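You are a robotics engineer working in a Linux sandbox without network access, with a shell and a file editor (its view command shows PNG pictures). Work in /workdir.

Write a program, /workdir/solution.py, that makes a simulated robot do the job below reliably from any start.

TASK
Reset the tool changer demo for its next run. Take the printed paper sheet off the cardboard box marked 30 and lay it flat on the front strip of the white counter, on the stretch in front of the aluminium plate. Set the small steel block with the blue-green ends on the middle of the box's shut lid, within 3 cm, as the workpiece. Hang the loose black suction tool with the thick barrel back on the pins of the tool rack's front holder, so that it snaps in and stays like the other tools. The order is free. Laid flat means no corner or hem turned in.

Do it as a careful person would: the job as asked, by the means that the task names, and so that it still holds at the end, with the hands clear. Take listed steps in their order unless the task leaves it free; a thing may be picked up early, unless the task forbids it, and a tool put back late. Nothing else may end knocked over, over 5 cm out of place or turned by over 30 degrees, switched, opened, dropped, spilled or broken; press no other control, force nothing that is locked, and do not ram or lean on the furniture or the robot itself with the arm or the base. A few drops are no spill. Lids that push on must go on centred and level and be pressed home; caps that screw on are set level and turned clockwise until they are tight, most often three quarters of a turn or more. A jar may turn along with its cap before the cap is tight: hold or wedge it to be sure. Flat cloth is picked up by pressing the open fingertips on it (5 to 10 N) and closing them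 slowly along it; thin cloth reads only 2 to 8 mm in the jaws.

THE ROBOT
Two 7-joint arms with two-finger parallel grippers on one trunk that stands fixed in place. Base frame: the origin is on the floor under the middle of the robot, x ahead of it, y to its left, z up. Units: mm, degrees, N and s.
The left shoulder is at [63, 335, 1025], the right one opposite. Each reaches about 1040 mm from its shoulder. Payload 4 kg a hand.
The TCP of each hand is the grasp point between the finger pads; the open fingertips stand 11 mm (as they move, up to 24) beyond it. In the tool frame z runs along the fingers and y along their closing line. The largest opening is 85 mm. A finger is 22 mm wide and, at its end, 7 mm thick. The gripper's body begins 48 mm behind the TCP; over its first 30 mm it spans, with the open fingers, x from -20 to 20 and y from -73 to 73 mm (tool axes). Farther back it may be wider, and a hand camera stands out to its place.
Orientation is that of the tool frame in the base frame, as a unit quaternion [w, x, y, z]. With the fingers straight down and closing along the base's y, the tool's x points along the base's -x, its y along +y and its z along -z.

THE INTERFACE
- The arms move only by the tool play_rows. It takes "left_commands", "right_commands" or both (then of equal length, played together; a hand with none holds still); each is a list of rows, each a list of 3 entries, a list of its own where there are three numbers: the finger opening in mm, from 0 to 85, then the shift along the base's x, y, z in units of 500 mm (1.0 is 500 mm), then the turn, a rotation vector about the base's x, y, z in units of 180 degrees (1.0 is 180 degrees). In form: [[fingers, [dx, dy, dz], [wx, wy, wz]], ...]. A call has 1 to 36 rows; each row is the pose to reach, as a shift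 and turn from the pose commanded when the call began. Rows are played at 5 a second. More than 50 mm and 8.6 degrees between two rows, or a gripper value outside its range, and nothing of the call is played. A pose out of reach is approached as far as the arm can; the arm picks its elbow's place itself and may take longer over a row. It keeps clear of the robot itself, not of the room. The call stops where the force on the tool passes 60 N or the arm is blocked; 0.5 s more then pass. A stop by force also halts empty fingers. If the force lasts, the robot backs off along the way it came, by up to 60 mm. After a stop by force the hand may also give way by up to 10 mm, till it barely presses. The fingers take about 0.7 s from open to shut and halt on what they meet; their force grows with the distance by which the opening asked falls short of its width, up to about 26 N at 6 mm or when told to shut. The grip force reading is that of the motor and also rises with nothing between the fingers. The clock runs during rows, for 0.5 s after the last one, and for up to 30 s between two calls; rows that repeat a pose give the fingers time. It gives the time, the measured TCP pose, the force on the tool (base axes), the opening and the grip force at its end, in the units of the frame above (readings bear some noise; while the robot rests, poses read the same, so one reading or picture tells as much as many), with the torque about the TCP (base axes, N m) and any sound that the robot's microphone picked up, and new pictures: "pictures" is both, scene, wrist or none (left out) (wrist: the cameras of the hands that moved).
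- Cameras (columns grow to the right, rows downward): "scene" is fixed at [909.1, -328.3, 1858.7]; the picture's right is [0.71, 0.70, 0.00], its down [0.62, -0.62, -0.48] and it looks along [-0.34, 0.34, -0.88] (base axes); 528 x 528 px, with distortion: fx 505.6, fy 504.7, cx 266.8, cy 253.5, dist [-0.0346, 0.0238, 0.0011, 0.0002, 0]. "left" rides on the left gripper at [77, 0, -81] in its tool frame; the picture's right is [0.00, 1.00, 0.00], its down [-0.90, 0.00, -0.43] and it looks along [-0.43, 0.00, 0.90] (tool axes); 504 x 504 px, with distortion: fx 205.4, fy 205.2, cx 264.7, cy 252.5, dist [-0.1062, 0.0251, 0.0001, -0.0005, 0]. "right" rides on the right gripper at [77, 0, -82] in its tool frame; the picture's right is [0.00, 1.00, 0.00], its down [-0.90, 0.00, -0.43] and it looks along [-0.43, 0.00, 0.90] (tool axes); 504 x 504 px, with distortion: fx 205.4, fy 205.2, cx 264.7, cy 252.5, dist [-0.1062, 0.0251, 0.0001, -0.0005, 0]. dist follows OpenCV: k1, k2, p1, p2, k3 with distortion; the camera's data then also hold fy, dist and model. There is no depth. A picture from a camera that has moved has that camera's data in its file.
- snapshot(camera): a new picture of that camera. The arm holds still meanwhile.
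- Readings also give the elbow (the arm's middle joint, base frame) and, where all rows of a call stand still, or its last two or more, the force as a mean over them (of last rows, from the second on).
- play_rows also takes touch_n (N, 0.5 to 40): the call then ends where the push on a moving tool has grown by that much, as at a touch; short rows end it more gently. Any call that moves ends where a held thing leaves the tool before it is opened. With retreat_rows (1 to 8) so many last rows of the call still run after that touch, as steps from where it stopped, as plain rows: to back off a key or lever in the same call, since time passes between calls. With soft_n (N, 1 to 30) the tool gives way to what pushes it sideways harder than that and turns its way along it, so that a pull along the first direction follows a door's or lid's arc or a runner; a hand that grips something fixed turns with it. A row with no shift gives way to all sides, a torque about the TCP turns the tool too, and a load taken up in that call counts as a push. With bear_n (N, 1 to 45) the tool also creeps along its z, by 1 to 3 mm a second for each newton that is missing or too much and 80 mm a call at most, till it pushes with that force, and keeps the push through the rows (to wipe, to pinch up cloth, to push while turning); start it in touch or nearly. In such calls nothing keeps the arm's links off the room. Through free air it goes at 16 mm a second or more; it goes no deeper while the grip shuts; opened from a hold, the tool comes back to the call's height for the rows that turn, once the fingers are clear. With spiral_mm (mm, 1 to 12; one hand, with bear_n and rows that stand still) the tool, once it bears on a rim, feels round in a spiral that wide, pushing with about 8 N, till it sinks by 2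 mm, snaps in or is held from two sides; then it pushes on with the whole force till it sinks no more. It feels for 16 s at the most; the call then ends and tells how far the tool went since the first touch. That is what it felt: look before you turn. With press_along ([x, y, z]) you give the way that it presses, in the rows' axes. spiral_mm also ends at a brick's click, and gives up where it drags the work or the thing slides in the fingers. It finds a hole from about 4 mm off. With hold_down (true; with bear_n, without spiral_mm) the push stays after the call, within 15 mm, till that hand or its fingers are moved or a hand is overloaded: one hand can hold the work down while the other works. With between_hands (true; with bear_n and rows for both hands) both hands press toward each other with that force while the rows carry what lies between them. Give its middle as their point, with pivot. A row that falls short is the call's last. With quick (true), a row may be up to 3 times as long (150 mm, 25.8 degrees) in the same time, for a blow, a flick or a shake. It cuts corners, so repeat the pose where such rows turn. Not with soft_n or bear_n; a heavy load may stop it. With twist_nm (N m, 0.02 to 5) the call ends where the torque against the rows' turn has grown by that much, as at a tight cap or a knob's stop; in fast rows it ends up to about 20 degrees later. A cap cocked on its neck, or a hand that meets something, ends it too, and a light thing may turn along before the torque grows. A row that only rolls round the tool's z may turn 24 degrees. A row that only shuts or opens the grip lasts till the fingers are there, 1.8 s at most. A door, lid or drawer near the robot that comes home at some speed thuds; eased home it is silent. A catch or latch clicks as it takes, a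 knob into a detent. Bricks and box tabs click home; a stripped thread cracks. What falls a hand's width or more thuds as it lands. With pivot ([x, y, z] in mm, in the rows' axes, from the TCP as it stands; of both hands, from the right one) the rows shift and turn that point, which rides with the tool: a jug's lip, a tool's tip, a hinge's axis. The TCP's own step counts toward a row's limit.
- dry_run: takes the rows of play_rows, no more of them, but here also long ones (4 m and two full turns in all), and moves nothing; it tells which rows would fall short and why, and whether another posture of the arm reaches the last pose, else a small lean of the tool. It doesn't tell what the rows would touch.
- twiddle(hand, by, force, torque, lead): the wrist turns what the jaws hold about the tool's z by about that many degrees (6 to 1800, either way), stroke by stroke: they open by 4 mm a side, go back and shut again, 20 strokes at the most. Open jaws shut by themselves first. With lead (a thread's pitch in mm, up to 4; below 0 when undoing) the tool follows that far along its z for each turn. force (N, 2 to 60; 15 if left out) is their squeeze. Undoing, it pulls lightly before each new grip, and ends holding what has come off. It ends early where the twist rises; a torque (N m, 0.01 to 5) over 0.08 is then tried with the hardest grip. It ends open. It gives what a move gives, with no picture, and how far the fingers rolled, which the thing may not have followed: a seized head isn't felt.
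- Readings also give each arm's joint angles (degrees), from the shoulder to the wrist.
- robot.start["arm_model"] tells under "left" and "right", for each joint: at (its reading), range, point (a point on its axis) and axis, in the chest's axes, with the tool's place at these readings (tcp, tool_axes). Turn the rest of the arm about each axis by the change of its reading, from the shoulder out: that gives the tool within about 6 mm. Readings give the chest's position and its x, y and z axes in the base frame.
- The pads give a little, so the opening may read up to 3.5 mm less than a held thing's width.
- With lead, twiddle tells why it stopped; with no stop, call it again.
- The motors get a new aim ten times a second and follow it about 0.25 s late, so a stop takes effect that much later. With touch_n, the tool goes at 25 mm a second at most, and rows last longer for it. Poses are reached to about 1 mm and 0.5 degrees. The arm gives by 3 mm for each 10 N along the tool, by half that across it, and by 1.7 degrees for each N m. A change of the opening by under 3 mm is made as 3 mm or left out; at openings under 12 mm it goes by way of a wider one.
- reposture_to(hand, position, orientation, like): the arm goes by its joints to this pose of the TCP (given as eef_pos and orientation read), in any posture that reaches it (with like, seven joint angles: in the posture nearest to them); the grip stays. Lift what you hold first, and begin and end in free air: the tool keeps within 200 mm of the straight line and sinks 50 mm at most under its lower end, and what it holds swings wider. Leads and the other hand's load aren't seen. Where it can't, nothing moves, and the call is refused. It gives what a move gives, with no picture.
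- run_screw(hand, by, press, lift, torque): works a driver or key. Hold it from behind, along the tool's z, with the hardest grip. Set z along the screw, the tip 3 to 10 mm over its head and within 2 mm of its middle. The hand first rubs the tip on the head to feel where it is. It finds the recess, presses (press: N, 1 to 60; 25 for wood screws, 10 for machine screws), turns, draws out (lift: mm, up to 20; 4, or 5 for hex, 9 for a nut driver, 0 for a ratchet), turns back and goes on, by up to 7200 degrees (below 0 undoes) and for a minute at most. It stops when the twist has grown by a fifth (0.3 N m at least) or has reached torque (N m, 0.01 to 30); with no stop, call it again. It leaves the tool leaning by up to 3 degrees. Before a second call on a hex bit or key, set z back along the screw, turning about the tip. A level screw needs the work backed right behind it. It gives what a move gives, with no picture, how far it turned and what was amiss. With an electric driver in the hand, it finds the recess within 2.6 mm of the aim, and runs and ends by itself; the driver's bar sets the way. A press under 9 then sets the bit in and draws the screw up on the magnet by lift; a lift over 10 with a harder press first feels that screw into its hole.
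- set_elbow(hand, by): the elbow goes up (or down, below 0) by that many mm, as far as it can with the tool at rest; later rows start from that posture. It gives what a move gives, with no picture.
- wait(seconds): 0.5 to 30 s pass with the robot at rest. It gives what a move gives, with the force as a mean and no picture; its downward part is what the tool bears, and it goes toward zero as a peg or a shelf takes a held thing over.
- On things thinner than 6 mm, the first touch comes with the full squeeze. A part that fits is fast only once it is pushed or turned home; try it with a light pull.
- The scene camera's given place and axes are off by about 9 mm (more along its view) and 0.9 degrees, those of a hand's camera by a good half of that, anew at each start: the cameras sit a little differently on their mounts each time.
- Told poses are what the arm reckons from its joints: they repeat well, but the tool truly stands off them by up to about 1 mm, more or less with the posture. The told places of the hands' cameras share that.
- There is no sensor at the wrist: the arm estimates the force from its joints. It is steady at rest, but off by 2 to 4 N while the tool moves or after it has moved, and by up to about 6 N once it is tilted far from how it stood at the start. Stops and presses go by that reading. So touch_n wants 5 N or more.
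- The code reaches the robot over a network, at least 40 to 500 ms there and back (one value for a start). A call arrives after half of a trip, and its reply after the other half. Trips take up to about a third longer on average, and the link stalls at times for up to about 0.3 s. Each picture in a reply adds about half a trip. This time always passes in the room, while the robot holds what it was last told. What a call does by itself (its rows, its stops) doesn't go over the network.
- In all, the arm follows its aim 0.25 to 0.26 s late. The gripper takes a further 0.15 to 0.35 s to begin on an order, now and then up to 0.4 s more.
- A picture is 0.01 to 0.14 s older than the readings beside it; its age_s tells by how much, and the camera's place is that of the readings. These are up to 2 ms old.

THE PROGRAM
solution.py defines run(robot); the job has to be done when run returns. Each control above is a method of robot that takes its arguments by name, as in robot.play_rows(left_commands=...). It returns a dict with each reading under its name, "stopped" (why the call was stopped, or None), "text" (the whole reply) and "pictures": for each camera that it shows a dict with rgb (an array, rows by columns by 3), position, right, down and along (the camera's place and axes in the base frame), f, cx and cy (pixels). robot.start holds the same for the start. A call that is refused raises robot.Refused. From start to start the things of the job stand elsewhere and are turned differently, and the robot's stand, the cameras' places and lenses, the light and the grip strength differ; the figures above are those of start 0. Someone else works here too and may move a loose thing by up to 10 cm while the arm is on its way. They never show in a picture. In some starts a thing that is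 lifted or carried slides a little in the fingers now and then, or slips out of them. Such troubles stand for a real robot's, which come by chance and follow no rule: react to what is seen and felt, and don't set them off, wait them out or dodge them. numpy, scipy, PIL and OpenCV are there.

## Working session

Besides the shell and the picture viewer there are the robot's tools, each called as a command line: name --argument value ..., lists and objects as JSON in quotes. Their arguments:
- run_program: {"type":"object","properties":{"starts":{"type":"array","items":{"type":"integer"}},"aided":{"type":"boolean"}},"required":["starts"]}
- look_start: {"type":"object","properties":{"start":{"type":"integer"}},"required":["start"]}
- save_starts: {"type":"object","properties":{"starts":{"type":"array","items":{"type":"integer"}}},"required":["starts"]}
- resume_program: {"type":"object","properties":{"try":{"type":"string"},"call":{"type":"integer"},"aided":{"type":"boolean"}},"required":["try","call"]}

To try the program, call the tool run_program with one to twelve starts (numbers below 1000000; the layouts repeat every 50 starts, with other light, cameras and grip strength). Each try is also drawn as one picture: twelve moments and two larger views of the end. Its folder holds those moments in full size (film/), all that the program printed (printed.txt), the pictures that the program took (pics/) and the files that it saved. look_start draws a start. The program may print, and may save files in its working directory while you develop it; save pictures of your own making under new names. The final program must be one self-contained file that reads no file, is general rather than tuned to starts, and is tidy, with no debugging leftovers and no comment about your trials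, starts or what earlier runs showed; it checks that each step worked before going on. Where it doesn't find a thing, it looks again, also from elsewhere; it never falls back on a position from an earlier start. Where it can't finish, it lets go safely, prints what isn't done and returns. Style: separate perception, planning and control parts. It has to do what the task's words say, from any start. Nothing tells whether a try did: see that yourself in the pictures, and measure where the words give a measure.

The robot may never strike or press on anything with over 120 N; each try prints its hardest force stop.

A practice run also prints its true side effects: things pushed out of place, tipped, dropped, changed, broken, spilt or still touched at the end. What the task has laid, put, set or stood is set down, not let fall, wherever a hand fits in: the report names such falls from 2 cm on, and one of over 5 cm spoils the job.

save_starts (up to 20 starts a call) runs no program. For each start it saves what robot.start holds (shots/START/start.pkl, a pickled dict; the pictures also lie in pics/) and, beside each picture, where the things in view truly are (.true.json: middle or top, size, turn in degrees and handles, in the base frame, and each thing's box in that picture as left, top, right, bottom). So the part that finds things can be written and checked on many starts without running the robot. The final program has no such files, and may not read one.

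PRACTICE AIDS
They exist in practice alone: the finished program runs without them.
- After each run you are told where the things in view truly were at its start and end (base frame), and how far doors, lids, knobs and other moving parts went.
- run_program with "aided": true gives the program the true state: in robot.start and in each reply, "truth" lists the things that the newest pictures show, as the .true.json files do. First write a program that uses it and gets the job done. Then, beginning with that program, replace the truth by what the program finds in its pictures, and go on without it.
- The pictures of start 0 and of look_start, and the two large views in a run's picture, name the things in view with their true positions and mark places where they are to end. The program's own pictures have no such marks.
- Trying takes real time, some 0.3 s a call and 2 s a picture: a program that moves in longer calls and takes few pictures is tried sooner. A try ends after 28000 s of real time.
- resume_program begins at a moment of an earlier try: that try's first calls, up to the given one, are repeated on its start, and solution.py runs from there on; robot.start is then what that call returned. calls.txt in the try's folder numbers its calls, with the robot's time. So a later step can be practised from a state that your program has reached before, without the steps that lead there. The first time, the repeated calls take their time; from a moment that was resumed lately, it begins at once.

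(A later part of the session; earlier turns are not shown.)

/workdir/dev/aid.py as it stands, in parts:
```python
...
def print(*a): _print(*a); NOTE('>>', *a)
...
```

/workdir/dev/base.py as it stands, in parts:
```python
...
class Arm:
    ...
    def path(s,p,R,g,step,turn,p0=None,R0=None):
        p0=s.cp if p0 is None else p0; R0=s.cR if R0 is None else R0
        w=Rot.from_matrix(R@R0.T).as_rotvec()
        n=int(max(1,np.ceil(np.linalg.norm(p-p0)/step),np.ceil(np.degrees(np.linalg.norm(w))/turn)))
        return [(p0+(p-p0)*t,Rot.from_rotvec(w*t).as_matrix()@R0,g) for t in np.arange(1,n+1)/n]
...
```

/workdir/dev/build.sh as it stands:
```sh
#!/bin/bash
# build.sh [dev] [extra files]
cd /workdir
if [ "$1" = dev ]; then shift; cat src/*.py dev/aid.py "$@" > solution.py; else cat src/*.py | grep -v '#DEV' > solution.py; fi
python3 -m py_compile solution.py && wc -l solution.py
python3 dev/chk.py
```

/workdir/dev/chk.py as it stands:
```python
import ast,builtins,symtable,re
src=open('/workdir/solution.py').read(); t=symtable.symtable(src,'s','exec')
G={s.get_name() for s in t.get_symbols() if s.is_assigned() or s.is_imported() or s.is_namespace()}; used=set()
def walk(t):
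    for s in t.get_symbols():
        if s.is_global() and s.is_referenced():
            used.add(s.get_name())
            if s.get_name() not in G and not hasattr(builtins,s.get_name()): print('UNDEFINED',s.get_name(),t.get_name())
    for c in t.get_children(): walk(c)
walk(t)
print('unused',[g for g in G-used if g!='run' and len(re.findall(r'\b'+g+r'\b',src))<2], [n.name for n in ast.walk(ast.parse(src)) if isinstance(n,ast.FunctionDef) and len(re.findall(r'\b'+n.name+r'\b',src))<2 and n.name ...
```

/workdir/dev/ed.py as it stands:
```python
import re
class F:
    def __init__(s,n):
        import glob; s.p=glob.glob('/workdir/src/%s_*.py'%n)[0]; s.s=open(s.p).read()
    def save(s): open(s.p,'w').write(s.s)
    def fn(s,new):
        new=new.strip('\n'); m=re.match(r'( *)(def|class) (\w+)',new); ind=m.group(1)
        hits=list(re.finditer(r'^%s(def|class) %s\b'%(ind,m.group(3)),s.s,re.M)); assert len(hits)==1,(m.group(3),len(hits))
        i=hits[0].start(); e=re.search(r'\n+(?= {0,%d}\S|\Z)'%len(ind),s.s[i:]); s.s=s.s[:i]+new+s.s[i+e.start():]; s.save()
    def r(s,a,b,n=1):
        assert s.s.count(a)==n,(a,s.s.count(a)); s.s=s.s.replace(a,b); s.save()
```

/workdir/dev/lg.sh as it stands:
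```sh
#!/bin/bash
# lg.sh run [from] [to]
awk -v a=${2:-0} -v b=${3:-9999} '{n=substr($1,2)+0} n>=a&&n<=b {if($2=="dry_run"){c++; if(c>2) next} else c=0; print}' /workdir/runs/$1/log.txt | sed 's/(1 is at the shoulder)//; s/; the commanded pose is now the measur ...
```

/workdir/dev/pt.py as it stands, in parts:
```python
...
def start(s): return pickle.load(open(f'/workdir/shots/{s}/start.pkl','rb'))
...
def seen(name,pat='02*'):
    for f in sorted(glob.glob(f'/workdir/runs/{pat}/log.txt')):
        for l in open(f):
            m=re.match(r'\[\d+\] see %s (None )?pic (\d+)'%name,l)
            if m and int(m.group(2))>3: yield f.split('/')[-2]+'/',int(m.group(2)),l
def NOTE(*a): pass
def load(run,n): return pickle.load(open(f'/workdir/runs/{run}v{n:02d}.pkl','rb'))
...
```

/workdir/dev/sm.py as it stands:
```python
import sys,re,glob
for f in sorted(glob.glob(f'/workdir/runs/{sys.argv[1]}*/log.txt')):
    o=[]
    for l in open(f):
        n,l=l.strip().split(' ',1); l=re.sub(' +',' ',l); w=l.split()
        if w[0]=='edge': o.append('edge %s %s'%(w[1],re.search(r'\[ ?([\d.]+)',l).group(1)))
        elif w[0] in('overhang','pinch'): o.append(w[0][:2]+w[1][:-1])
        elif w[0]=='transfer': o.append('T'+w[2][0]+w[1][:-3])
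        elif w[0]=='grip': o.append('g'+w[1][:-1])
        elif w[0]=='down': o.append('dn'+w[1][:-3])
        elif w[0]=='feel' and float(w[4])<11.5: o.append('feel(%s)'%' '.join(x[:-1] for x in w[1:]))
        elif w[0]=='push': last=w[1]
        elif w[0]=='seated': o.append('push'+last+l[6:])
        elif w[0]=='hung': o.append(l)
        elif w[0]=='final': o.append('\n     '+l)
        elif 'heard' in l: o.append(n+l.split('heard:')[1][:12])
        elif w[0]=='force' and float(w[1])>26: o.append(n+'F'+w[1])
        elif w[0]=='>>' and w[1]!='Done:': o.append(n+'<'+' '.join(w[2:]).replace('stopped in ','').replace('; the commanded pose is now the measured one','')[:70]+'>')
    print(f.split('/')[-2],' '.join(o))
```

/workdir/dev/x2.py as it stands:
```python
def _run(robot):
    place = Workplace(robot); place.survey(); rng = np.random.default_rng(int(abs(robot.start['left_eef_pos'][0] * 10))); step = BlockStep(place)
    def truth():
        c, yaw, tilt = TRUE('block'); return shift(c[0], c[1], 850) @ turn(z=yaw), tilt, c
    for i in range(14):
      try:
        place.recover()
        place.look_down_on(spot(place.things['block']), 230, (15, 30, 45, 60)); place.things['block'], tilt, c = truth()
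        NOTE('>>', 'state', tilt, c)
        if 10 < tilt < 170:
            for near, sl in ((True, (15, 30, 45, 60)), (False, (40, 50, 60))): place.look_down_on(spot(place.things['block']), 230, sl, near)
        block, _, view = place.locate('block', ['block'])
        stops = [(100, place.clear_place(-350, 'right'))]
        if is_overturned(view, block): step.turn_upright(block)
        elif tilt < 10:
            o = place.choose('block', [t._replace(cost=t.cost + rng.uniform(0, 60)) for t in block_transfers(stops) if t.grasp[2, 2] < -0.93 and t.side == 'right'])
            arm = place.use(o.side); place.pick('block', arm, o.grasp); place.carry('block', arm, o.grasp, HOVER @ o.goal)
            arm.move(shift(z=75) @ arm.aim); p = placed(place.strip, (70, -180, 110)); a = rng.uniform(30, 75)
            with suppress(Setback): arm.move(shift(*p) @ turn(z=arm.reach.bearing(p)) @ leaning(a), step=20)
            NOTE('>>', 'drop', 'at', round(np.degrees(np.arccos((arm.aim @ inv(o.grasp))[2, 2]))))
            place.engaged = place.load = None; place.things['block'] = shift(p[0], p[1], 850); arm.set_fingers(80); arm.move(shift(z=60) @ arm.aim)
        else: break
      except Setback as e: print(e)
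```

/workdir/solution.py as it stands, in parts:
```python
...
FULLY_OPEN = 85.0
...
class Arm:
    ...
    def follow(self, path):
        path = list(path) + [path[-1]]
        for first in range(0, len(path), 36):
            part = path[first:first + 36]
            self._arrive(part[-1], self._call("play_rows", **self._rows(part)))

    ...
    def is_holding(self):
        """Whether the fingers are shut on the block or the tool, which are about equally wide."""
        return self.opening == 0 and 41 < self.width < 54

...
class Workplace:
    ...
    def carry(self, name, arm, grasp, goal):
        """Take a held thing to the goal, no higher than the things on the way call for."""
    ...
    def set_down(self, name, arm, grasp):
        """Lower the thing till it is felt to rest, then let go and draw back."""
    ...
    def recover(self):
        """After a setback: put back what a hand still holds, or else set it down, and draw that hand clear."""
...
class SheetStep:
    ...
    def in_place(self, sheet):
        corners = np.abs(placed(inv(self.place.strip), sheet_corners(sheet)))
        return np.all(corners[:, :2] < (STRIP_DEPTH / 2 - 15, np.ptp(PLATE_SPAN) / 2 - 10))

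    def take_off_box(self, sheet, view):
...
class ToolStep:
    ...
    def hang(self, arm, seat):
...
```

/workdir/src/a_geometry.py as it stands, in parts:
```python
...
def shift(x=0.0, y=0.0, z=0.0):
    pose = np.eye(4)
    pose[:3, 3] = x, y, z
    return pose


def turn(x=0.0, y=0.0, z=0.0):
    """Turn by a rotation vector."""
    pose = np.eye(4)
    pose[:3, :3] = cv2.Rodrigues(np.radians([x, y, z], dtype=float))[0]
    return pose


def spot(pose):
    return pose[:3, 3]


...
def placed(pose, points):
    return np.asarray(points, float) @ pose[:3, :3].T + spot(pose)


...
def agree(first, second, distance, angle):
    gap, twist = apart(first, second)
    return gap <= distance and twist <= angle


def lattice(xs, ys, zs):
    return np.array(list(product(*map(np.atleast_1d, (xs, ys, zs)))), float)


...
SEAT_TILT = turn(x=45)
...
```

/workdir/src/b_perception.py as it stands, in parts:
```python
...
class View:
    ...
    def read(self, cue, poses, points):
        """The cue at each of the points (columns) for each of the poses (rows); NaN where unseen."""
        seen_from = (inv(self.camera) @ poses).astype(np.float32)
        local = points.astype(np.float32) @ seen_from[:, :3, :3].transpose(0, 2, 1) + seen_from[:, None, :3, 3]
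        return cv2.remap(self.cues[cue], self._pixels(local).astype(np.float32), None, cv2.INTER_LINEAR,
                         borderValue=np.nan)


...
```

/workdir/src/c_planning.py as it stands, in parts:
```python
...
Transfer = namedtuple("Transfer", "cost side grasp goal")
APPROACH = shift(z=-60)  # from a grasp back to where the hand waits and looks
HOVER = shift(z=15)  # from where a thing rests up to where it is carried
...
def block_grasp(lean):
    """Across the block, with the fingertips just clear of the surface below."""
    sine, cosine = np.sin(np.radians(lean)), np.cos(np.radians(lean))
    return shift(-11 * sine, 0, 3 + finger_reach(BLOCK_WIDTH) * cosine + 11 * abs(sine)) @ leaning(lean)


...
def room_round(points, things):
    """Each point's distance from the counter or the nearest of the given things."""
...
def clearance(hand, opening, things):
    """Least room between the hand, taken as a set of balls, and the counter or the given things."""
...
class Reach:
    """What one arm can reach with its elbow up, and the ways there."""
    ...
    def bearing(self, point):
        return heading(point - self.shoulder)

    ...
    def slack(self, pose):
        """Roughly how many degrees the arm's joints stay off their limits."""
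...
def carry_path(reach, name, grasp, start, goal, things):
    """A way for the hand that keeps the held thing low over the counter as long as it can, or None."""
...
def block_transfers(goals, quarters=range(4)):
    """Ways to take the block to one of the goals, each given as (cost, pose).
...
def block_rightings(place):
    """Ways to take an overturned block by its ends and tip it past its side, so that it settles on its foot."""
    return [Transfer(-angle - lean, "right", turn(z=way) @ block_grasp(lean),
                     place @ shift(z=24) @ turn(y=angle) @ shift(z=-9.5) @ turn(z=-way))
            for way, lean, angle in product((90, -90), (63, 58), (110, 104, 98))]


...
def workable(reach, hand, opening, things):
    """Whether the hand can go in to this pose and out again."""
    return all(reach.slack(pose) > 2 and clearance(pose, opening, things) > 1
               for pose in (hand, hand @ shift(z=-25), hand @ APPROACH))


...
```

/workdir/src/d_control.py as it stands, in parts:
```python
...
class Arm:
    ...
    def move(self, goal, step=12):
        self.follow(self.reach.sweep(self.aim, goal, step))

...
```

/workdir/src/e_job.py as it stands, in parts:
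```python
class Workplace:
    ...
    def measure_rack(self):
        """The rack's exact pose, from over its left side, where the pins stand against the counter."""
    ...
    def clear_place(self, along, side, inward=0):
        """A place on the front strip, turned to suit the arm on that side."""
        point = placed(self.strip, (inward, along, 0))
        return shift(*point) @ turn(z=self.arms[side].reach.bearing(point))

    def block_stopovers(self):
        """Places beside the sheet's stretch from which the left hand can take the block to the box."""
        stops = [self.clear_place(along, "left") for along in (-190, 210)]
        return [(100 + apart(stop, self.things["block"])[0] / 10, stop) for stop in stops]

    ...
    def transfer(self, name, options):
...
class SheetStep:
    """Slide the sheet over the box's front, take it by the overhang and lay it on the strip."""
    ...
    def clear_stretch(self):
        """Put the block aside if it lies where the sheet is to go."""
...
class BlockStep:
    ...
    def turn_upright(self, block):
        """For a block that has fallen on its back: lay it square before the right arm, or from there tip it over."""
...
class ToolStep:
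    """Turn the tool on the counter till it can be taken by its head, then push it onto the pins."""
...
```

```bash
cd /workdir; cat > dev/e6.py <<'E'
import sys,re; sys.path.insert(0,'/workdir/dev')
from ed import F
f=F('c')
f.fn('''def block_rightings(place):
    """Ways to take an overturned block by its ends and tip it past its side, so that it settles on its foot."""
    return [Transfer(-angle, "left", turn(z=way) @ block_grasp(72),
                     place @ shift(z=24) @ turn(y=angle) @ shift(z=-9.5) @ turn(z=-way))
            for way, angle in product((90, -90), (118, 112, 106, 101, 96))]
''')
f=F('e')
f.fn('''    def turn_upright(self, block):
        """For a block that has fallen on its back: lay it square before the left arm, or from there tip it over."""
        self.righting_moves_left -= 1
        ready = self.place.clear_place(-230, "left", inward=30)
        if any(agree(block @ turn(z=way), ready, 20, 20) for way in (90, -90)):
            self.place.transfer("block", block_rightings(self.place.clear_place(260, "left", inward=-85)))
        else:
            self.place.transfer("block", block_transfers([(0, ready)] + self.place.block_stopovers(), (1, 3)))
''')
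E
python3 dev/e6.py; sed -i "s/'right')/'left')/; s/cp(-180,100)/cp(-230,30)/; s/cp(-380,-70)/cp(260,-85)/" /dev/null; cat > dev/t9.py <<'E'
exec(open('/workdir/dev/pt.py').read()); exec(open('/workdir/src/c_planning.py').read())
R=Reach(start(1016),'left')
for dx,dy in product((-50,0,50),(0,-100)):
    S=shift(dx,dy); things=dict(rack=S@shift(822,-68,1050.6)@turn(z=-3),box=S@shift(796,145,918),tool=S@shift(720,-251,874)@turn(z=180)); strip=S@shift(555,100,850)
    def cp(al,inw): p=placed(strip,(inw,al,0)); return shift(*p)@turn(z=R.bearing(p))
    b=cp(-230,30)@turn(z=90)
    for o in sorted(block_rightings(cp(260,-85)),key=lambda o:o.cost):
        a,c=b@o.grasp,o.goal@o.grasp
        if workable(R,a,66,things) and workable(R,c,66,things) and carry_path(R,'block',o.grasp,HOVER@a,HOVER@c,things): print(dx,dy,o.cost,'%.0f %.0f'%(R.slack(a@APPROACH),R.slack(c@APPROACH))); break
    else: print(dx,dy,'none',[(round(R.slack(x)),round(R.slack(x@APPROACH)),round(clearance(x,66,things))) for x in (a,c)])
E
python3 dev/t9.py; dev/build.sh dev dev/x2.py
```

```text
-50 0 -112 8 8
-50 -100 -112 27 6
0 0 -106 18 7
0 -100 -106 35 6
50 0 -101 27 6
50 -100 -101 44 5
1420 solution.py
unused [] []sed: couldn't edit /dev/null: not a regular file
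```

run_program --starts '[1008,1010]' --aided true

```text
start 1008: the program ran to its end; ended at 709 s after 397 calls; force stops 0; side effects: sample small tipped; picture: runs/032_start1008/film.png
truly, at the start (base frame, mm): printed paper sheet middle [845.0, 95.0, 918.0], its own corners [[791.0, 177.0, 918.0], [792.0, 13.0, 920.0], [899.0, 13.0, 918.0], [898.0, 178.0, 919.0]], 100% lying open; counter front strip top [605.0, 120.0, 850.0], turned -90.0 degrees; small sample block middle [602.0, -275.0, 859.0], turned 81.0 degrees; box top top [846.0, 95.0, 918.0], turned -90.0 degrees; front tool holder middle [873.0, -90.0, 1028.0], turned 87.0 degrees
truly, at the end (base frame, mm): printed paper sheet middle [845.0, 95.0, 918.0], its own corners [[791.0, 177.0, 918.0], [792.0, 13.0, 920.0], [899.0, 13.0, 918.0], [898.0, 178.0, 919.0]], 100% lying open; counter front strip top [605.0, 120.0, 850.0], turned -90.0 degrees; small sample block middle [636.0, -179.0, 859.0], turned -132.0 degrees; box top top [846.0, 95.0, 918.0], turned -90.0 degrees; front tool holder middle [873.0, -90.0, 1028.0], turned 87.0 degrees; suction tool middle [770.0, -266.0, 874.0], turned -90.0 degrees; touch probe tool middle [945.0, -149.0, 1032.0], turned 87.0 degrees; white cardboard box lid middle [841.0, 95.0, 916.0], turned to -0.0 degrees (shut 0.0, open 165.0); grey laptop network plug middle [795.0, -477.0, 862.0], turned 1.0 degrees; white cardboard box middle [846.0, 95.0, 886.0], turned -90.0 degrees; grey laptop ctrl key middle [822.0, -512.0, 873.0], slid to -0.0 (shut 0.0, open 2.0); grey laptop shift key middle [840.0, -521.0, 873.0], slid to -0.0 (shut 0.0, open 2.0); grey laptop fn key middle [822.0, -532.0, 873.0], slid to -0.0 (shut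 0.0, open 2.0); grey laptop caps key middle [858.0, -516.0, 873.0], slid to -0.0 (shut 0.0, open 2.0); brass round connector middle [999.0, 5.0, 863.0], turned 1.0 degrees; grey laptop tab key middle [876.0, -514.0, 873.0], slid to -0.0 (shut 0.0, open 2.0)
truly, parts that move: white cardboard box lid turns from 0 (shut) to 165 (open) degrees: -0 at the start, -0 to -0 on the way, -0 at the end; dark laptop right key slides from 0 (shut) to 2 (open) mm: -0 at the start, -0 to -0 on the way, -0 at the end; dark laptop end key slides from 0 (shut) to 2 (open) mm: -0 at the start, -0 to -0 on the way, -0 at the end; grey laptop ctrl key slides from 0 (shut) to 2 (open) mm: -0 at the start, -0 to -0 on the way, -0 at the end; grey laptop fn key slides from 0 (shut) to 2 (open) mm: -0 at the start, -0 to -0 on the way, -0 at the end; grey laptop shift key slides from 0 (shut) to 2 (open) mm: -0 at the start, -0 to -0 on the way, -0 at the end; grey laptop menu key slides from 0 (shut) to 2 (open) mm: -0 at the start, -0 to -0 on the way, -0 at the end; grey laptop caps key slides from 0 (shut) to 2 (open) mm: -0 at the start, -0 to -0 on the way, -0 at the end
no hand can take the block where it lies
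a pose was out of reach

start 1010: the program ran to its end; ended at 591 s after 302 calls; force stops 0; side effects: sample small tipped; sample small is still touched; picture: runs/032_start1010/film.png
truly, at the start (base frame, mm): printed paper sheet middle [795.0, 95.0, 918.0], its own corners [[741.0, 177.0, 918.0], [742.0, 13.0, 920.0], [849.0, 13.0, 918.0], [848.0, 178.0, 919.0]], 100% lying open; counter front strip top [555.0, 120.0, 850.0], turned -90.0 degrees; small sample block middle [534.0, -272.0, 859.0], turned 43.0 degrees; box top top [796.0, 95.0, 918.0], turned -90.0 degrees; front tool holder middle [823.0, -90.0, 1028.0], turned 87.0 degrees
truly, at the end (base frame, mm): printed paper sheet middle [795.0, 95.0, 918.0], its own corners [[741.0, 177.0, 918.0], [742.0, 13.0, 920.0], [849.0, 13.0, 918.0], [848.0, 178.0, 919.0]], 100% lying open; counter front strip top [555.0, 120.0, 850.0], turned -90.0 degrees; small sample block middle [588.0, -182.0, 859.0], turned -142.0 degrees; box top top [796.0, 95.0, 918.0], turned -90.0 degrees; front tool holder middle [823.0, -90.0, 1028.0], turned 87.0 degrees; suction tool middle [720.0, -266.0, 874.0], turned -90.0 degrees; white cardboard box lid middle [791.0, 95.0, 916.0], turned to -0.0 degrees (shut 0.0, open 165.0); white cardboard box middle [796.0, 95.0, 886.0], turned -90.0 degrees; grey laptop network plug middle [745.0, -477.0, 862.0], turned 1.0 degrees; touch probe tool middle [895.0, -149.0, 1032.0], turned 87.0 degrees; grey laptop ctrl key middle [772.0, -512.0, 873.0], slid to -0.0 (shut 0.0, open 2.0); grey laptop shift key middle [790.0, -521.0, 873.0], slid to -0.0 (shut 0.0, open 2.0); grey laptop fn key middle [772.0, -532.0, 873.0], slid to -0.0 (shut 0.0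, open 2.0); grey laptop caps key middle [808.0, -516.0, 873.0], slid to -0.0 (shut 0.0, open 2.0); brass round connector middle [949.0, 5.0, 863.0], turned 1.0 degrees; grey laptop tab key middle [826.0, -514.0, 873.0], slid to -0.0 (shut 0.0, open 2.0)
truly, parts that move: white cardboard box lid turns from 0 (shut) to 165 (open) degrees: -0 at the start, -0 to -0 on the way, -0 at the end; grey laptop ctrl key slides from 0 (shut) to 2 (open) mm: -0 at the start, -0 to -0 on the way, -0 at the end; dark laptop right key slides from 0 (shut) to 2 (open) mm: -0 at the start, -0 to -0 on the way, -0 at the end; grey laptop fn key slides from 0 (shut) to 2 (open) mm: -0 at the start, -0 to -0 on the way, -0 at the end; grey laptop shift key slides from 0 (shut) to 2 (open) mm: -0 at the start, -0 to -0 on the way, -0 at the end; grey laptop menu key slides from 0 (shut) to 2 (open) mm: -0 at the start, -0 to -0 on the way, -0 at the end; grey laptop caps key slides from 0 (shut) to 2 (open) mm: -0 at the start, -0 to -0 on the way, -0 at the end; grey laptop Z key slides from 0 (shut) to 2 (open) mm: -0 at the start, -0 to -0 on the way, -0 at the end
the block is not in the fingers
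stopped in row 4 (right hand): the held thing left the tool; the commanded pose is now the measured one
stopped in row 2 (right hand): the held thing left the tool; the commanded pose is now the measured one
stopped in row 14 (left hand): the held thing left the tool; the commanded pose is now the measured one
stopped in row 7 (right hand): the held thing left the tool; the commanded pose is now the measured one
stopped in row 8 (right hand): the held thing left the tool; the commanded pose is now the measured one
stopped in row 29 (right hand): the held thing left the tool; the commanded pose is now the measured one
stopped in row 3 (right hand): the held thing left the tool; the commanded pose is now the measured one
stopped in row 15 (left hand): the held thing left the tool; the commanded pose is now the measured one
```

```bash
cd /workdir; python3 dev/sm.py 032 | sed 's/\.0//g' | cut -c1-1400
```

```text
032_start1008 edge 0.91 467.3 [30]<0 [602, -275, 859]> g46.4 [43]<at 71> [48]<180 [643, -141, 859]> Tr20 g50 dn850 [79]<180 [635, -179, 859]> Tl- g50 dn877 [112]<0 [537, 310, 859]> g46.8 [131]<at 76> [136]<0 [547, -68, 859]> g46.4 [149]<at 63> [154]<172 [769, -93, 862]> [167]<hand can take the block where it lies> [170]<172 [769, -93, 862]> Tl42 g51.2 dn852 [205]<180 [637, -181, 859]> Tl- [215]<pose was out of reach> [225]<180 [637, -181, 859]> Tl- g50 dn876 [258]<0 [536, 309, 859]> g46.8 [277]<at 89> [282]<180 [645, -146, 859]> Tr20 g50 dn850 [313]<180 [635, -179, 859]> Tl- g50 dn877 [345]<0 [538, 310, 859]> g46.8 [364]<at 77> [369]<180 [608, -152, 859]> Tr20 g50 dn849 
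     final [240. 45. 68.] 9200 10 [-210. -274. -59.] 180 [-103. -176. -154.] 1
032_start1010 edge 0.91 419.8 [30]<0 [534, -272, 859]> g0 [39]<block is not in the fingers> [45]<0 [576, -349, 859]> g46.2 [58]<at 39> [63]<180 [705, -114, 859]> Tr20 g50 [73]<in row 4 (right hand): the held thing left the tool> [76]<in row 2 (right hand): the held thing left the tool> [79]<180 [697, -111, 859]> Tr20 g50 dn850 [110]<180 [587, -178, 859]> Tl- g50 [123]<in row 14 (left hand): the held thing left the tool> [133]<180 [539, -7, 859]> Tr20 g50 [144]<in row 7 (right hand): the held thing left the tool> [150]<180 [557, -59, 859]> Tr20 g50 dn850 [181]<180 [587, -177, 859]> Tl- g50 dn868 [218]<0 [479, 311, 859]> g46.9 [233]<in row 8 (right hand): the held thing left the tool> [241]<0 [483, 274, 859]> g46.9 [254]<in row 29 (right hand): the held thing left the tool> [257]<in row 3 (right hand): the held thing left the tool> [260]<0 [553, -186, 859]> g46.9 [273]<at 36> [278]<169 [726, -93, 863]> Tl37 g52 [302]<in row 15 (left hand): the held thing left the tool> 
     final [240. 45. 68.] 9200 10 [-204. -272. -59.] 180 [-103. -176. -154.] 1
```

```bash
cd /workdir; cat > dev/t15.py <<'E'
exec(open('/workdir/dev/pt.py').read()); exec(open('/workdir/src/c_planning.py').read())
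import json
RS=[Reach(start(1016),s) for s in ('right','left')]; rng=np.random.default_rng(0)
G=[turn(z=90*q)@block_grasp(l) for l in (25,45,0,15,35,55,63,-20) for q in range(4)]
n=0;bad=[];P=[]
for s in range(50):
    T={t['name']:t for t in (lambda j: j if isinstance(j,list) else j.get('things') or list(j.values())[0])(json.load(open(f'/workdir/shots/{s}/pics/000_scene.true.json')))}
    H=np.array(T['front tool holder']['centre']); S=shift(*H-(823,-40,1028)); b=T['small sample block']
    things=dict(rack=S@shift(822,-68,1050.6)@turn(z=-3),box=S@shift(796,145,918),tool=S@shift(720,-251,874)@turn(z=180))
    P.append((b['centre']-spot(S))[:2].astype(int).tolist())
    for k in range(25):
        a=rng.uniform(0,6.3); r=rng.uniform(60,100)*(k>0); p=shift(b['centre'][0]+r*np.cos(a),b['centre'][1]+r*np.sin(a),850)@turn(z=b['yaw']+rng.uniform(-20,20)*(k>0))
        if room_round(placed(p,lattice((-25,0,25),(-24,0,24),15)),things).min()<3 or p[0,3]-S[0,3]<440: continue
        n+=1
        if not any(workable(R,p@g,66,things) for g in G for R in RS):
            bad.append((s,k,*(spot(p)-spot(S))[:2].astype(int).tolist(),int(S[0,3]),any(workable(R,p@g,66,{k:v for k,v in things.items() if k!='tool'}) for g in G for R in RS)))
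print(n,len(bad),bad); print(sorted(P)[-12:])
E
python3 dev/t15.py
```

```text
1045 8 [(1, 11, 761, 25, 0, False), (1, 12, 762, 18, 0, False), (9, 3, 827, -118, 0, False), (9, 5, 829, -113, 0, False), (9, 15, 849, -110, 0, False), (9, 16, 739, -126, 0, True), (9, 19, 781, -252, 0, True), (9, 24, 856, -103, 0, False)]
[[627, -100], [628, -154], [632, 173], [641, -332], [648, -240], [674, 91], [675, 3], [681, 120], [682, -127], [688, -335], [689, -343], [790, -170]]
```

```bash
cd /workdir; cat > dev/e6.py <<'E'
import sys,re; sys.path.insert(0,'/workdir/dev')
from ed import F
f=F('e')
f.r('''        self.stretch_is_clear = False

    def advance(self):
        place = self.place
        if not self.stretch_is_clear:
            self.clear_stretch()
''','''        self.taken_off = False

    def advance(self):
        place = self.place
        if not self.taken_off:
            self.clear_stretch()
''')
f.r('''        self.stretch_is_clear = True
''','')
f.r('''        self.place.things["sheet"] = self.place.strip @ shift(x=60)
''','''        self.taken_off, self.place.things["sheet"] = True, self.place.strip @ shift(x=60)
''')
f.r('''            self.at_rack = False
        rough''','''            self.at_rack = False
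            seat = place.measure_rack() @ SEAT_TILT
        rough''')
E
python3 dev/e6.py; cat > dev/x3.py <<'E'
_C = {}
def first(k): _C[k] = _C.get(k, 0) + 1; return _C[k] == 1
_snap = ToolStep.snap_in
ToolStep.snap_in = lambda s, arm, seat, home: (NOTE('>>', 'FAULT', 'nosnap'), arm.move(shift(*3 * seat[:3, 2]) @ home, step=2)) if first('snap') else _snap(s, arm, seat, home)
_hang = ToolStep.hang
ToolStep.hang = lambda s, arm, seat: _hang(s, arm, seat @ shift(-3, 9, 0) if first('hang') else seat)
_bt = block_transfers
def block_transfers(goals, *a):
    if goals[0][1][2, 3] > 900 and first('lid'): goals = [(c, shift(-15, 30, 0) @ g) for c, g in goals]
    return _bt(goals, *a)
_ld = SheetStep.lay_down
def _l(s, arm, h):
    old = s.place.strip; s.place.strip = old @ shift(35, 75) @ turn(z=15)
    try: _ld(s, arm, h)
    finally: s.place.strip = old
SheetStep.lay_down = _l
E
dev/build.sh dev dev/x3.py
```

```text
1413 solution.py
unused [] []
```

run_program --starts '[1018,1015]' --aided true

```text
start 1018: the program ran to its end; ended at 557 s after 310 calls; force stops 0; side effects: none; picture: runs/033_start1018/film.png
truly, at the start (base frame, mm): printed paper sheet middle [795.0, 95.0, 918.0], its own corners [[741.0, 177.0, 918.0], [742.0, 13.0, 920.0], [849.0, 13.0, 918.0], [848.0, 178.0, 919.0]], 100% lying open; counter front strip top [555.0, 120.0, 850.0], turned -90.0 degrees; small sample block middle [648.0, -290.0, 859.0], turned 3.0 degrees; box top top [796.0, 95.0, 918.0], turned -90.0 degrees; front tool holder middle [823.0, -90.0, 1028.0], turned 87.0 degrees
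truly, at the end (base frame, mm): printed paper sheet middle [557.0, 50.0, 850.0], its own corners [[483.0, 116.0, 850.0], [527.0, -43.0, 852.0], [630.0, -15.0, 850.0], [587.0, 144.0, 851.0]], 100% lying open; counter front strip top [555.0, 120.0, 850.0], turned -90.0 degrees; small sample block middle [795.0, 95.0, 927.0], turned 0.0 degrees; box top top [795.0, 95.0, 918.0], turned -90.0 degrees; front tool holder middle [823.0, -90.0, 1028.0], turned 87.0 degrees; demo flyer middle [535.0, -680.0, 850.0], its own corners [[450.0, -777.0, 850.0], [597.0, -792.0, 850.0], [619.0, -583.0, 850.0], [472.0, -568.0, 850.0]], 100% lying open
truly, parts that move: white cardboard box lid turns from 0 (shut) to 165 (open) degrees: -0 at the start, -0 to -0 on the way, -0 at the end; grey laptop ctrl key slides from 0 (shut) to 2 (open) mm: -0 at the start, -0 to -0 on the way, -0 at the end; dark laptop right key slides from 0 (shut) to 2 (open) mm: -0 at the start, -0 to -0 on the way, -0 at the end; dark laptop end key slides from 0 (shut) to 2 (open) mm: -0 at the start, -0 to -0 on the way, -0 at the end; dark laptop down key slides from 0 (shut) to 2 (open) mm: -0 at the start, -0 to -0 on the way, -0 at the end; dark laptop up key slides from 0 (shut) to 2 (open) mm: -0 at the start, -0 to -0 on the way, -0 at the end; dark laptop left key slides from 0 (shut) to 2 (open) mm: -0 at the start, -0 to -0 on the way, -0 at the end; dark laptop shift key slides from 0 (shut) to 2 (open) mm: -0 at the start, -0 to -0 on the way, -0 at the end
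Setback: the fingers met something on their way to the block.
Setback: the pins did not find the tool's holes.
Done: the sheet is laid flat on the counter's front strip
Done: the block is set on the middle of the box's lid
Done: the suction tool is snapped onto the rack's front holder

start 1015: the program ran to its end; ended at 652 s after 339 calls; force stops 0; side effects: none; picture: runs/033_start1015/film.png
truly, at the start (base frame, mm): printed paper sheet middle [795.0, 45.0, 918.0], its own corners [[741.0, 127.0, 918.0], [742.0, -37.0, 920.0], [849.0, -37.0, 918.0], [848.0, 128.0, 919.0]], 100% lying open; counter front strip top [555.0, 70.0, 850.0], turned -90.0 degrees; small sample block middle [458.0, -175.0, 859.0], turned -103.0 degrees; box top top [796.0, 45.0, 918.0], turned -90.0 degrees; front tool holder middle [823.0, -140.0, 1028.0], turned 87.0 degrees
truly, at the end (base frame, mm): printed paper sheet middle [553.0, 4.0, 851.0], its own corners [[479.0, 69.0, 852.0], [523.0, -90.0, 853.0], [626.0, -61.0, 850.0], [582.0, 98.0, 851.0]], 100% lying open; counter front strip top [555.0, 70.0, 850.0], turned -90.0 degrees; small sample block middle [795.0, 43.0, 927.0], turned 0.0 degrees; box top top [795.0, 45.0, 918.0], turned -90.0 degrees; front tool holder middle [823.0, -140.0, 1028.0], turned 87.0 degrees
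truly, parts that move: white cardboard box lid turns from 0 (shut) to 165 (open) degrees: -0 at the start, -0 to -0 on the way, -0 at the end; grey laptop ctrl key slides from 0 (shut) to 2 (open) mm: -0 at the start, -0 to -0 on the way, -0 at the end; grey laptop caps key slides from 0 (shut) to 2 (open) mm: -0 at the start, -0 to -0 on the way, -0 at the end; dark laptop right key slides from 0 (shut) to 2 (open) mm: -0 at the start, -0 to -0 on the way, -0 at the end; dark laptop down key slides from 0 (shut) to 2 (open) mm: -0 at the start, -0 to -0 on the way, -0 at the end; dark laptop up key slides from 0 (shut) to 2 (open) mm: -0 at the start, -0 to -0 on the way, -0 at the end; dark laptop end key slides from 0 (shut) to 2 (open) mm: -0 at the start, -0 to -0 on the way, -0 at the end; dark laptop left key slides from 0 (shut) to 2 (open) mm: -0 at the start, -0 to -0 on the way, -0 at the end
Setback: the pins did not find the tool's holes.
Done: the sheet is laid flat on the counter's front strip
Done: the block is set on the middle of the box's lid
Done: the suction tool is snapped onto the rack's front holder
```

```bash
cd /workdir; python3 dev/sm.py 033 | cut -c1-1400
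```

```text
033_start1015 edge 0.88 420.2 ov-2.0 ov34.6 pi1.6 Tl10 g46.7 dn918 Tl12 g46.7 dn919 Tr-9 g48.1 dn879 g46.7 [240]<the pins did not find the tool's holes.> dn875 hung False g46.7 feel( 0.3 -0.6 9.2) [293]<nosnap> hung [-1.1 0.2 3. 6.9 1.5 -0.6] g47.1 [312] snap [312]F26.64 push22 [-0.5 -0.4 1.5 1.6 0.2 0.6] hung [-1.6 1.2 1.3 2.6 0.2 -0.3] hung [-1.6 1. 1.2 2.3 0.2 -0.3] 
     final [-2. 4. 1.] 854.00 1.00 [ 0. -2. 9.] 0 [ -3. -52. -3.] 47
033_start1018 edge 0.91 419.4 ov-2.0 ov28.9 pi1.6 Tr17 [104]<the fingers met something on their way to the block.> Tr17 g46.7 dn918 Tr-7 g48.0 dn875 g46.7 [206]<the pins did not find the tool's holes.> dn874 hung False g46.7 feel(2.5 -0.1 -0.4 8.9) [262]<nosnap> hung [-1.1 -0.1 3.2 7.1 0.4 -0.8] g47.7 [281] snap push22 [-0.7 -0.7 1.4 1.8 0.2 0.7] hung [-1.5 1.1 1.8 2. -0.2 -0.4] hung [-1.3 0.8 1.4 2.1 -0.1 -0.1] 
     final [2. 0. 0.] 852.00 1.00 [0. 0. 9.] 0 [ -3. -52. -3.] 47
```

```bash
cd /workdir; dev/lg.sh 033_start1018 100 112 | cut -c1-140; python3 - <<'E'
import json
j=json.load(open('/workdir/shots/0/pics/000_scene.true.json')); j=j if isinstance(j,list) else j.get('things')
for t in j:
    if any(k in t['name'] for k in ('strip','sheet','plate','sample','box top')): print(t)
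E
dev/build.sh; awk 'length>120' solution.py
```

```text
[100] transfer 17.50 right [ 6.3 -0. 27. 54.1 -0. 171.7] [ 779.7 125.3 918. -0. -0. -179.9]
[103] there block 0.86 0.36 1.98
[104] in 11.04 1.27
[104] >> Setback: the fingers met something on their way to the block.
[112] see box pic 20 [0.0, 0.69] [794.6 95.1 918. ] yaw -0.45 err [-0.4 0.1 0. ] (-90.0, None)
[112] see block None pic 20 [0.29]
{'name': 'printed paper sheet', 'centre': [795.0, 145.0, 918.0], 'corners': [[849.0, 63.0, 918.0], [848.0, 228.0, 919.0], [741.0, 228.0, 918.0], [742.0, 63.0, 920.0]], 'top_z': 920.0, 'own_corners': [[741.0, 228.0, 918.0], [742.0, 63.0, 920.0], [849.0, 63.0, 918.0], [848.0, 228.0, 919.0]], 'lies_open': 1.0, 'box': [355, 255, 448, 344]}
{'name': 'counter front strip', 'top': [555.0, 170.0, 850.0], 'size': [1120.0, 250.0], 'yaw': -90.0}
{'name': 'small sample block', 'centre': [452.0, 1.0, 859.0], 'size': [50.0, 47.0, 19.0], 'yaw': -173.0, 'tilt': 0, 'foot_top_z': [850.0, 869.0], 'box': [220, 239, 245, 264]}
{'name': 'box top', 'top': [796.0, 145.0, 918.0], 'size': [168.0, 111.0], 'yaw': -90.0}
1318 solution.py
unused [] ['run']
```

View /workdir/runs/028_start15/film.png

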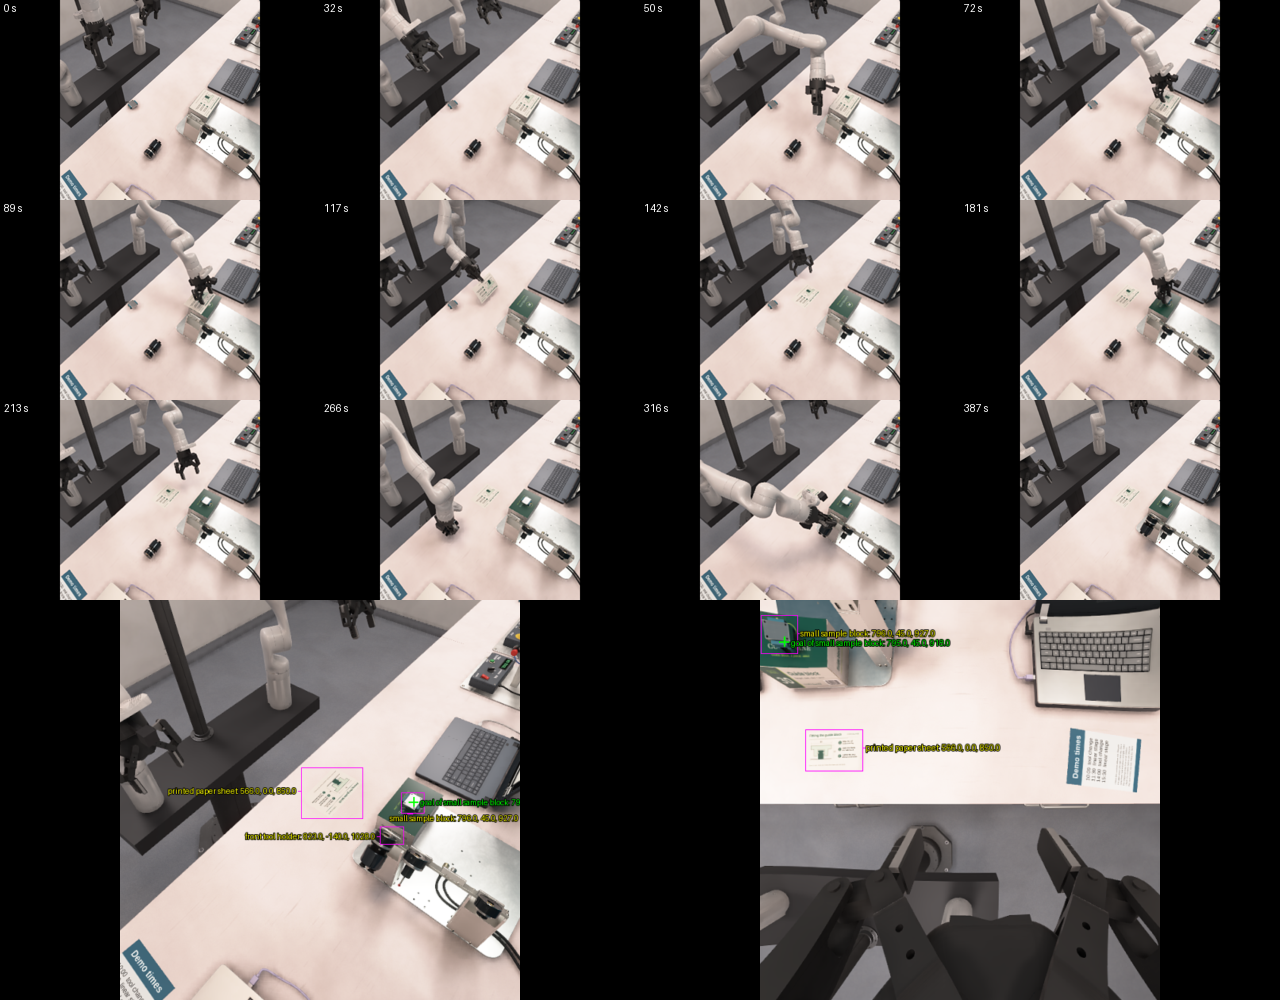

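```bash
cd /workdir; cat > dev/e6.py <<'E'
import sys,re; sys.path.insert(0,'/workdir/dev')
from ed import F
f=F('e')
f.fn('''    def recover(self):
        """After a setback: put back what a hand still holds, or else set it down, and draw that hand clear."""
        arm = self.engaged
        if self.load:
            name, grasp, origin = self.load
            with suppress(Setback):
                arm.settle()
                if arm.is_holding() and not agree(arm.aim, origin @ grasp, 20, 5):
                    self.carry(name, arm, grasp, HOVER @ origin)
            arm.settle()
            if arm.is_holding():
                self.set_down(name, arm, grasp)
        if self.engaged:
            self.engaged = self.load = None
            arm.set_fingers(min(arm.width + 15, FULLY_OPEN) if arm.opening == 0 else arm.opening)
            arm.move(shift(z=15) @ arm.aim @ APPROACH)
''')
f.r('''class Workplace:''','''# ======================================================================================
# The job
# ======================================================================================
# Each step's advance() looks, and either sees its goal reached or makes one move toward it.


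class Workplace:''')
f.r('''        return False

    def clear_stretch''','''        return False

    def clear_stretch''')
f.r('''    def in_place(self, sheet):
''','''    def in_place(self, sheet):
        """Whether all four corners lie on the strip and in front of the plate."""
''')
f.r('''    def take_off_box(self, sheet, view):
''','''    def take_off_box(self, sheet, view):
        """Slide the sheet forward or, once enough of it overhangs the box, carry it to the strip."""
''')
f.r('''        if box is None:
            box = shift''','''        if box is None:  # the sheet hides the whole lid
            box = shift''')
f.r('''    def hang(self, arm, seat):
''','''    def hang(self, arm, seat):
        """Carry the tool to the holder and snap it in; if that fails, draw it off the pins again."""
''')
f.r('''    def transfer(self, name, options):
''','''    def transfer(self, name, options):
        """Pick the thing up and set it down as the best of the options says."""
''')
f=F('d')
f.r('''    def set_fingers(self, opening):
        self.opening = opening
        self.follow([self.aim] * 2)
''','''    def settle(self):
        """Hold still till the fingers have come to rest, for fresh readings."""
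        self.follow([self.aim] * 2)

    def set_fingers(self, opening):
        self.opening = opening
        self.settle()
''')
f=F('b')
f.r('''# of a cue (dark, teal, ...) than the second. Its pose is the one that bears out most of them.
''','''# of a cue (dark, teal, ...) than the second. Its pose is the one that bears out most of them.
# The search starts at blobs of the look's cue and size, which mark the point called its anchor;
# height is that of the thing's origin, and threshold the least score that counts as seen.
''')
E
python3 dev/e6.py; dev/build.sh; awk 'length>120' solution.py; python3 -m pyflakes solution.py 2>&1 | head; sed -n '/^# The job/,/^class SheetStep/p' solution.py | sed -n '1,12p;150,215p'; grep -n -i -E 'trial|debug|DEV|NOTE\(|LOG\(|CHECK\(|open\(' solution.py
```

```text
1335 solution.py
unused [] ['run']
python3.13: No module named pyflakes
# The job
# ======================================================================================
# Each step's advance() looks, and either sees its goal reached or makes one move toward it.


class Workplace:
    """Both arms and what they have seen: looks for things and moves them about."""

    def __init__(self, robot):
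        self.arms = {side: Arm(robot, side) for side in ("left", "right")}
        self.start_shots = {side: (robot.start["pictures"][side], arm.pose) for side, arm in self.arms.items()}
        self.things = {}
        pose = self.things[name]
        arm.travel(pose @ grasp @ APPROACH, self.others(), OPENINGS[name])
        if not still_there(arm.look(), f"{name} on lid" if pose[2, 3] > LID_HEIGHT - 5 else name, pose):
            raise Setback(f"the {name} is no longer where it was")
        self.grip(name, arm, grasp)
        arm.move(HOVER @ arm.aim, step=6)
        self.check_grip(name, arm)

    @staticmethod
    def check_grip(name, arm):
        if not arm.is_holding():
            raise Setback(f"the {name} is not in the fingers")

    def carry(self, name, arm, grasp, goal):
        """Take a held thing to the goal, no higher than the things on the way call for."""
        path = carry_path(arm.reach, name, grasp, arm.aim, goal @ grasp, self.others(name))
        if path is None:
            raise Setback(f"no free way for the {name}")
        try:
            arm.follow(path)
        finally:
            last_held = arm.aim @ inv(grasp)
            self.things[name] = shift(z=LOOKS[name].height - last_held[2, 3]) @ last_held

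    def transfer(self, name, options):
        """Pick the thing up and set it down as the best of the options says."""
        option = self.choose(name, options)
        arm = self.use(option.side)
        self.pick(name, arm, option.grasp)
        self.carry(name, arm, option.grasp, HOVER @ option.goal)
        self.check_grip(name, arm)
        self.set_down(name, arm, option.grasp)

    def set_down(self, name, arm, grasp):
        """Lower the thing till it is felt to rest, then let go and draw back."""
        if not arm.lower_to_touch(step=2, farthest=arm.aim[2, 3] - COUNTER_HEIGHT, lag=2.8):
            raise Setback(f"there is nothing under the {name} to set it on")
        self.things[name] = arm.pose @ inv(grasp)
        arm.ease_open(min(arm.width + 17, FULLY_OPEN))
        self.draw_back(arm, arm.aim @ APPROACH)

    def draw_back(self, arm, pose):
        self.load = None
        arm.move(pose, step=8)
        self.engaged = None

    def recover(self):
        """After a setback: put back what a hand still holds, or else set it down, and draw that hand clear."""
        arm = self.engaged
        if self.load:
            name, grasp, origin = self.load
            with suppress(Setback):
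                arm.settle()
                if arm.is_holding() and not agree(arm.aim, origin @ grasp, 20, 5):
                    self.carry(name, arm, grasp, HOVER @ origin)
            arm.settle()
            if arm.is_holding():
                self.set_down(name, arm, grasp)
        if self.engaged:
            self.engaged = self.load = None
            arm.set_fingers(min(arm.width + 15, FULLY_OPEN) if arm.opening == 0 else arm.opening)
            arm.move(shift(z=15) @ arm.aim @ APPROACH)


class SheetStep:
288:            "glint": 2 * np.log(grey + 0.1),
289:            "dark": -3 * np.log(grey + 0.3),
290:            "ink": 0.7 * np.log((paper - grey) / (paper + 0.3) + 0.02),
291:            "black": -np.log(np.minimum(grey, 1) + 0.1),
345:        total += weight * np.log((found + np.hypot(found, 0.1)) / 2)
817:    def ease_open(self, opening):
1042:        arm.ease_open(min(arm.width + 17, FULLY_OPEN))
1262:        arm.ease_open(58)
```

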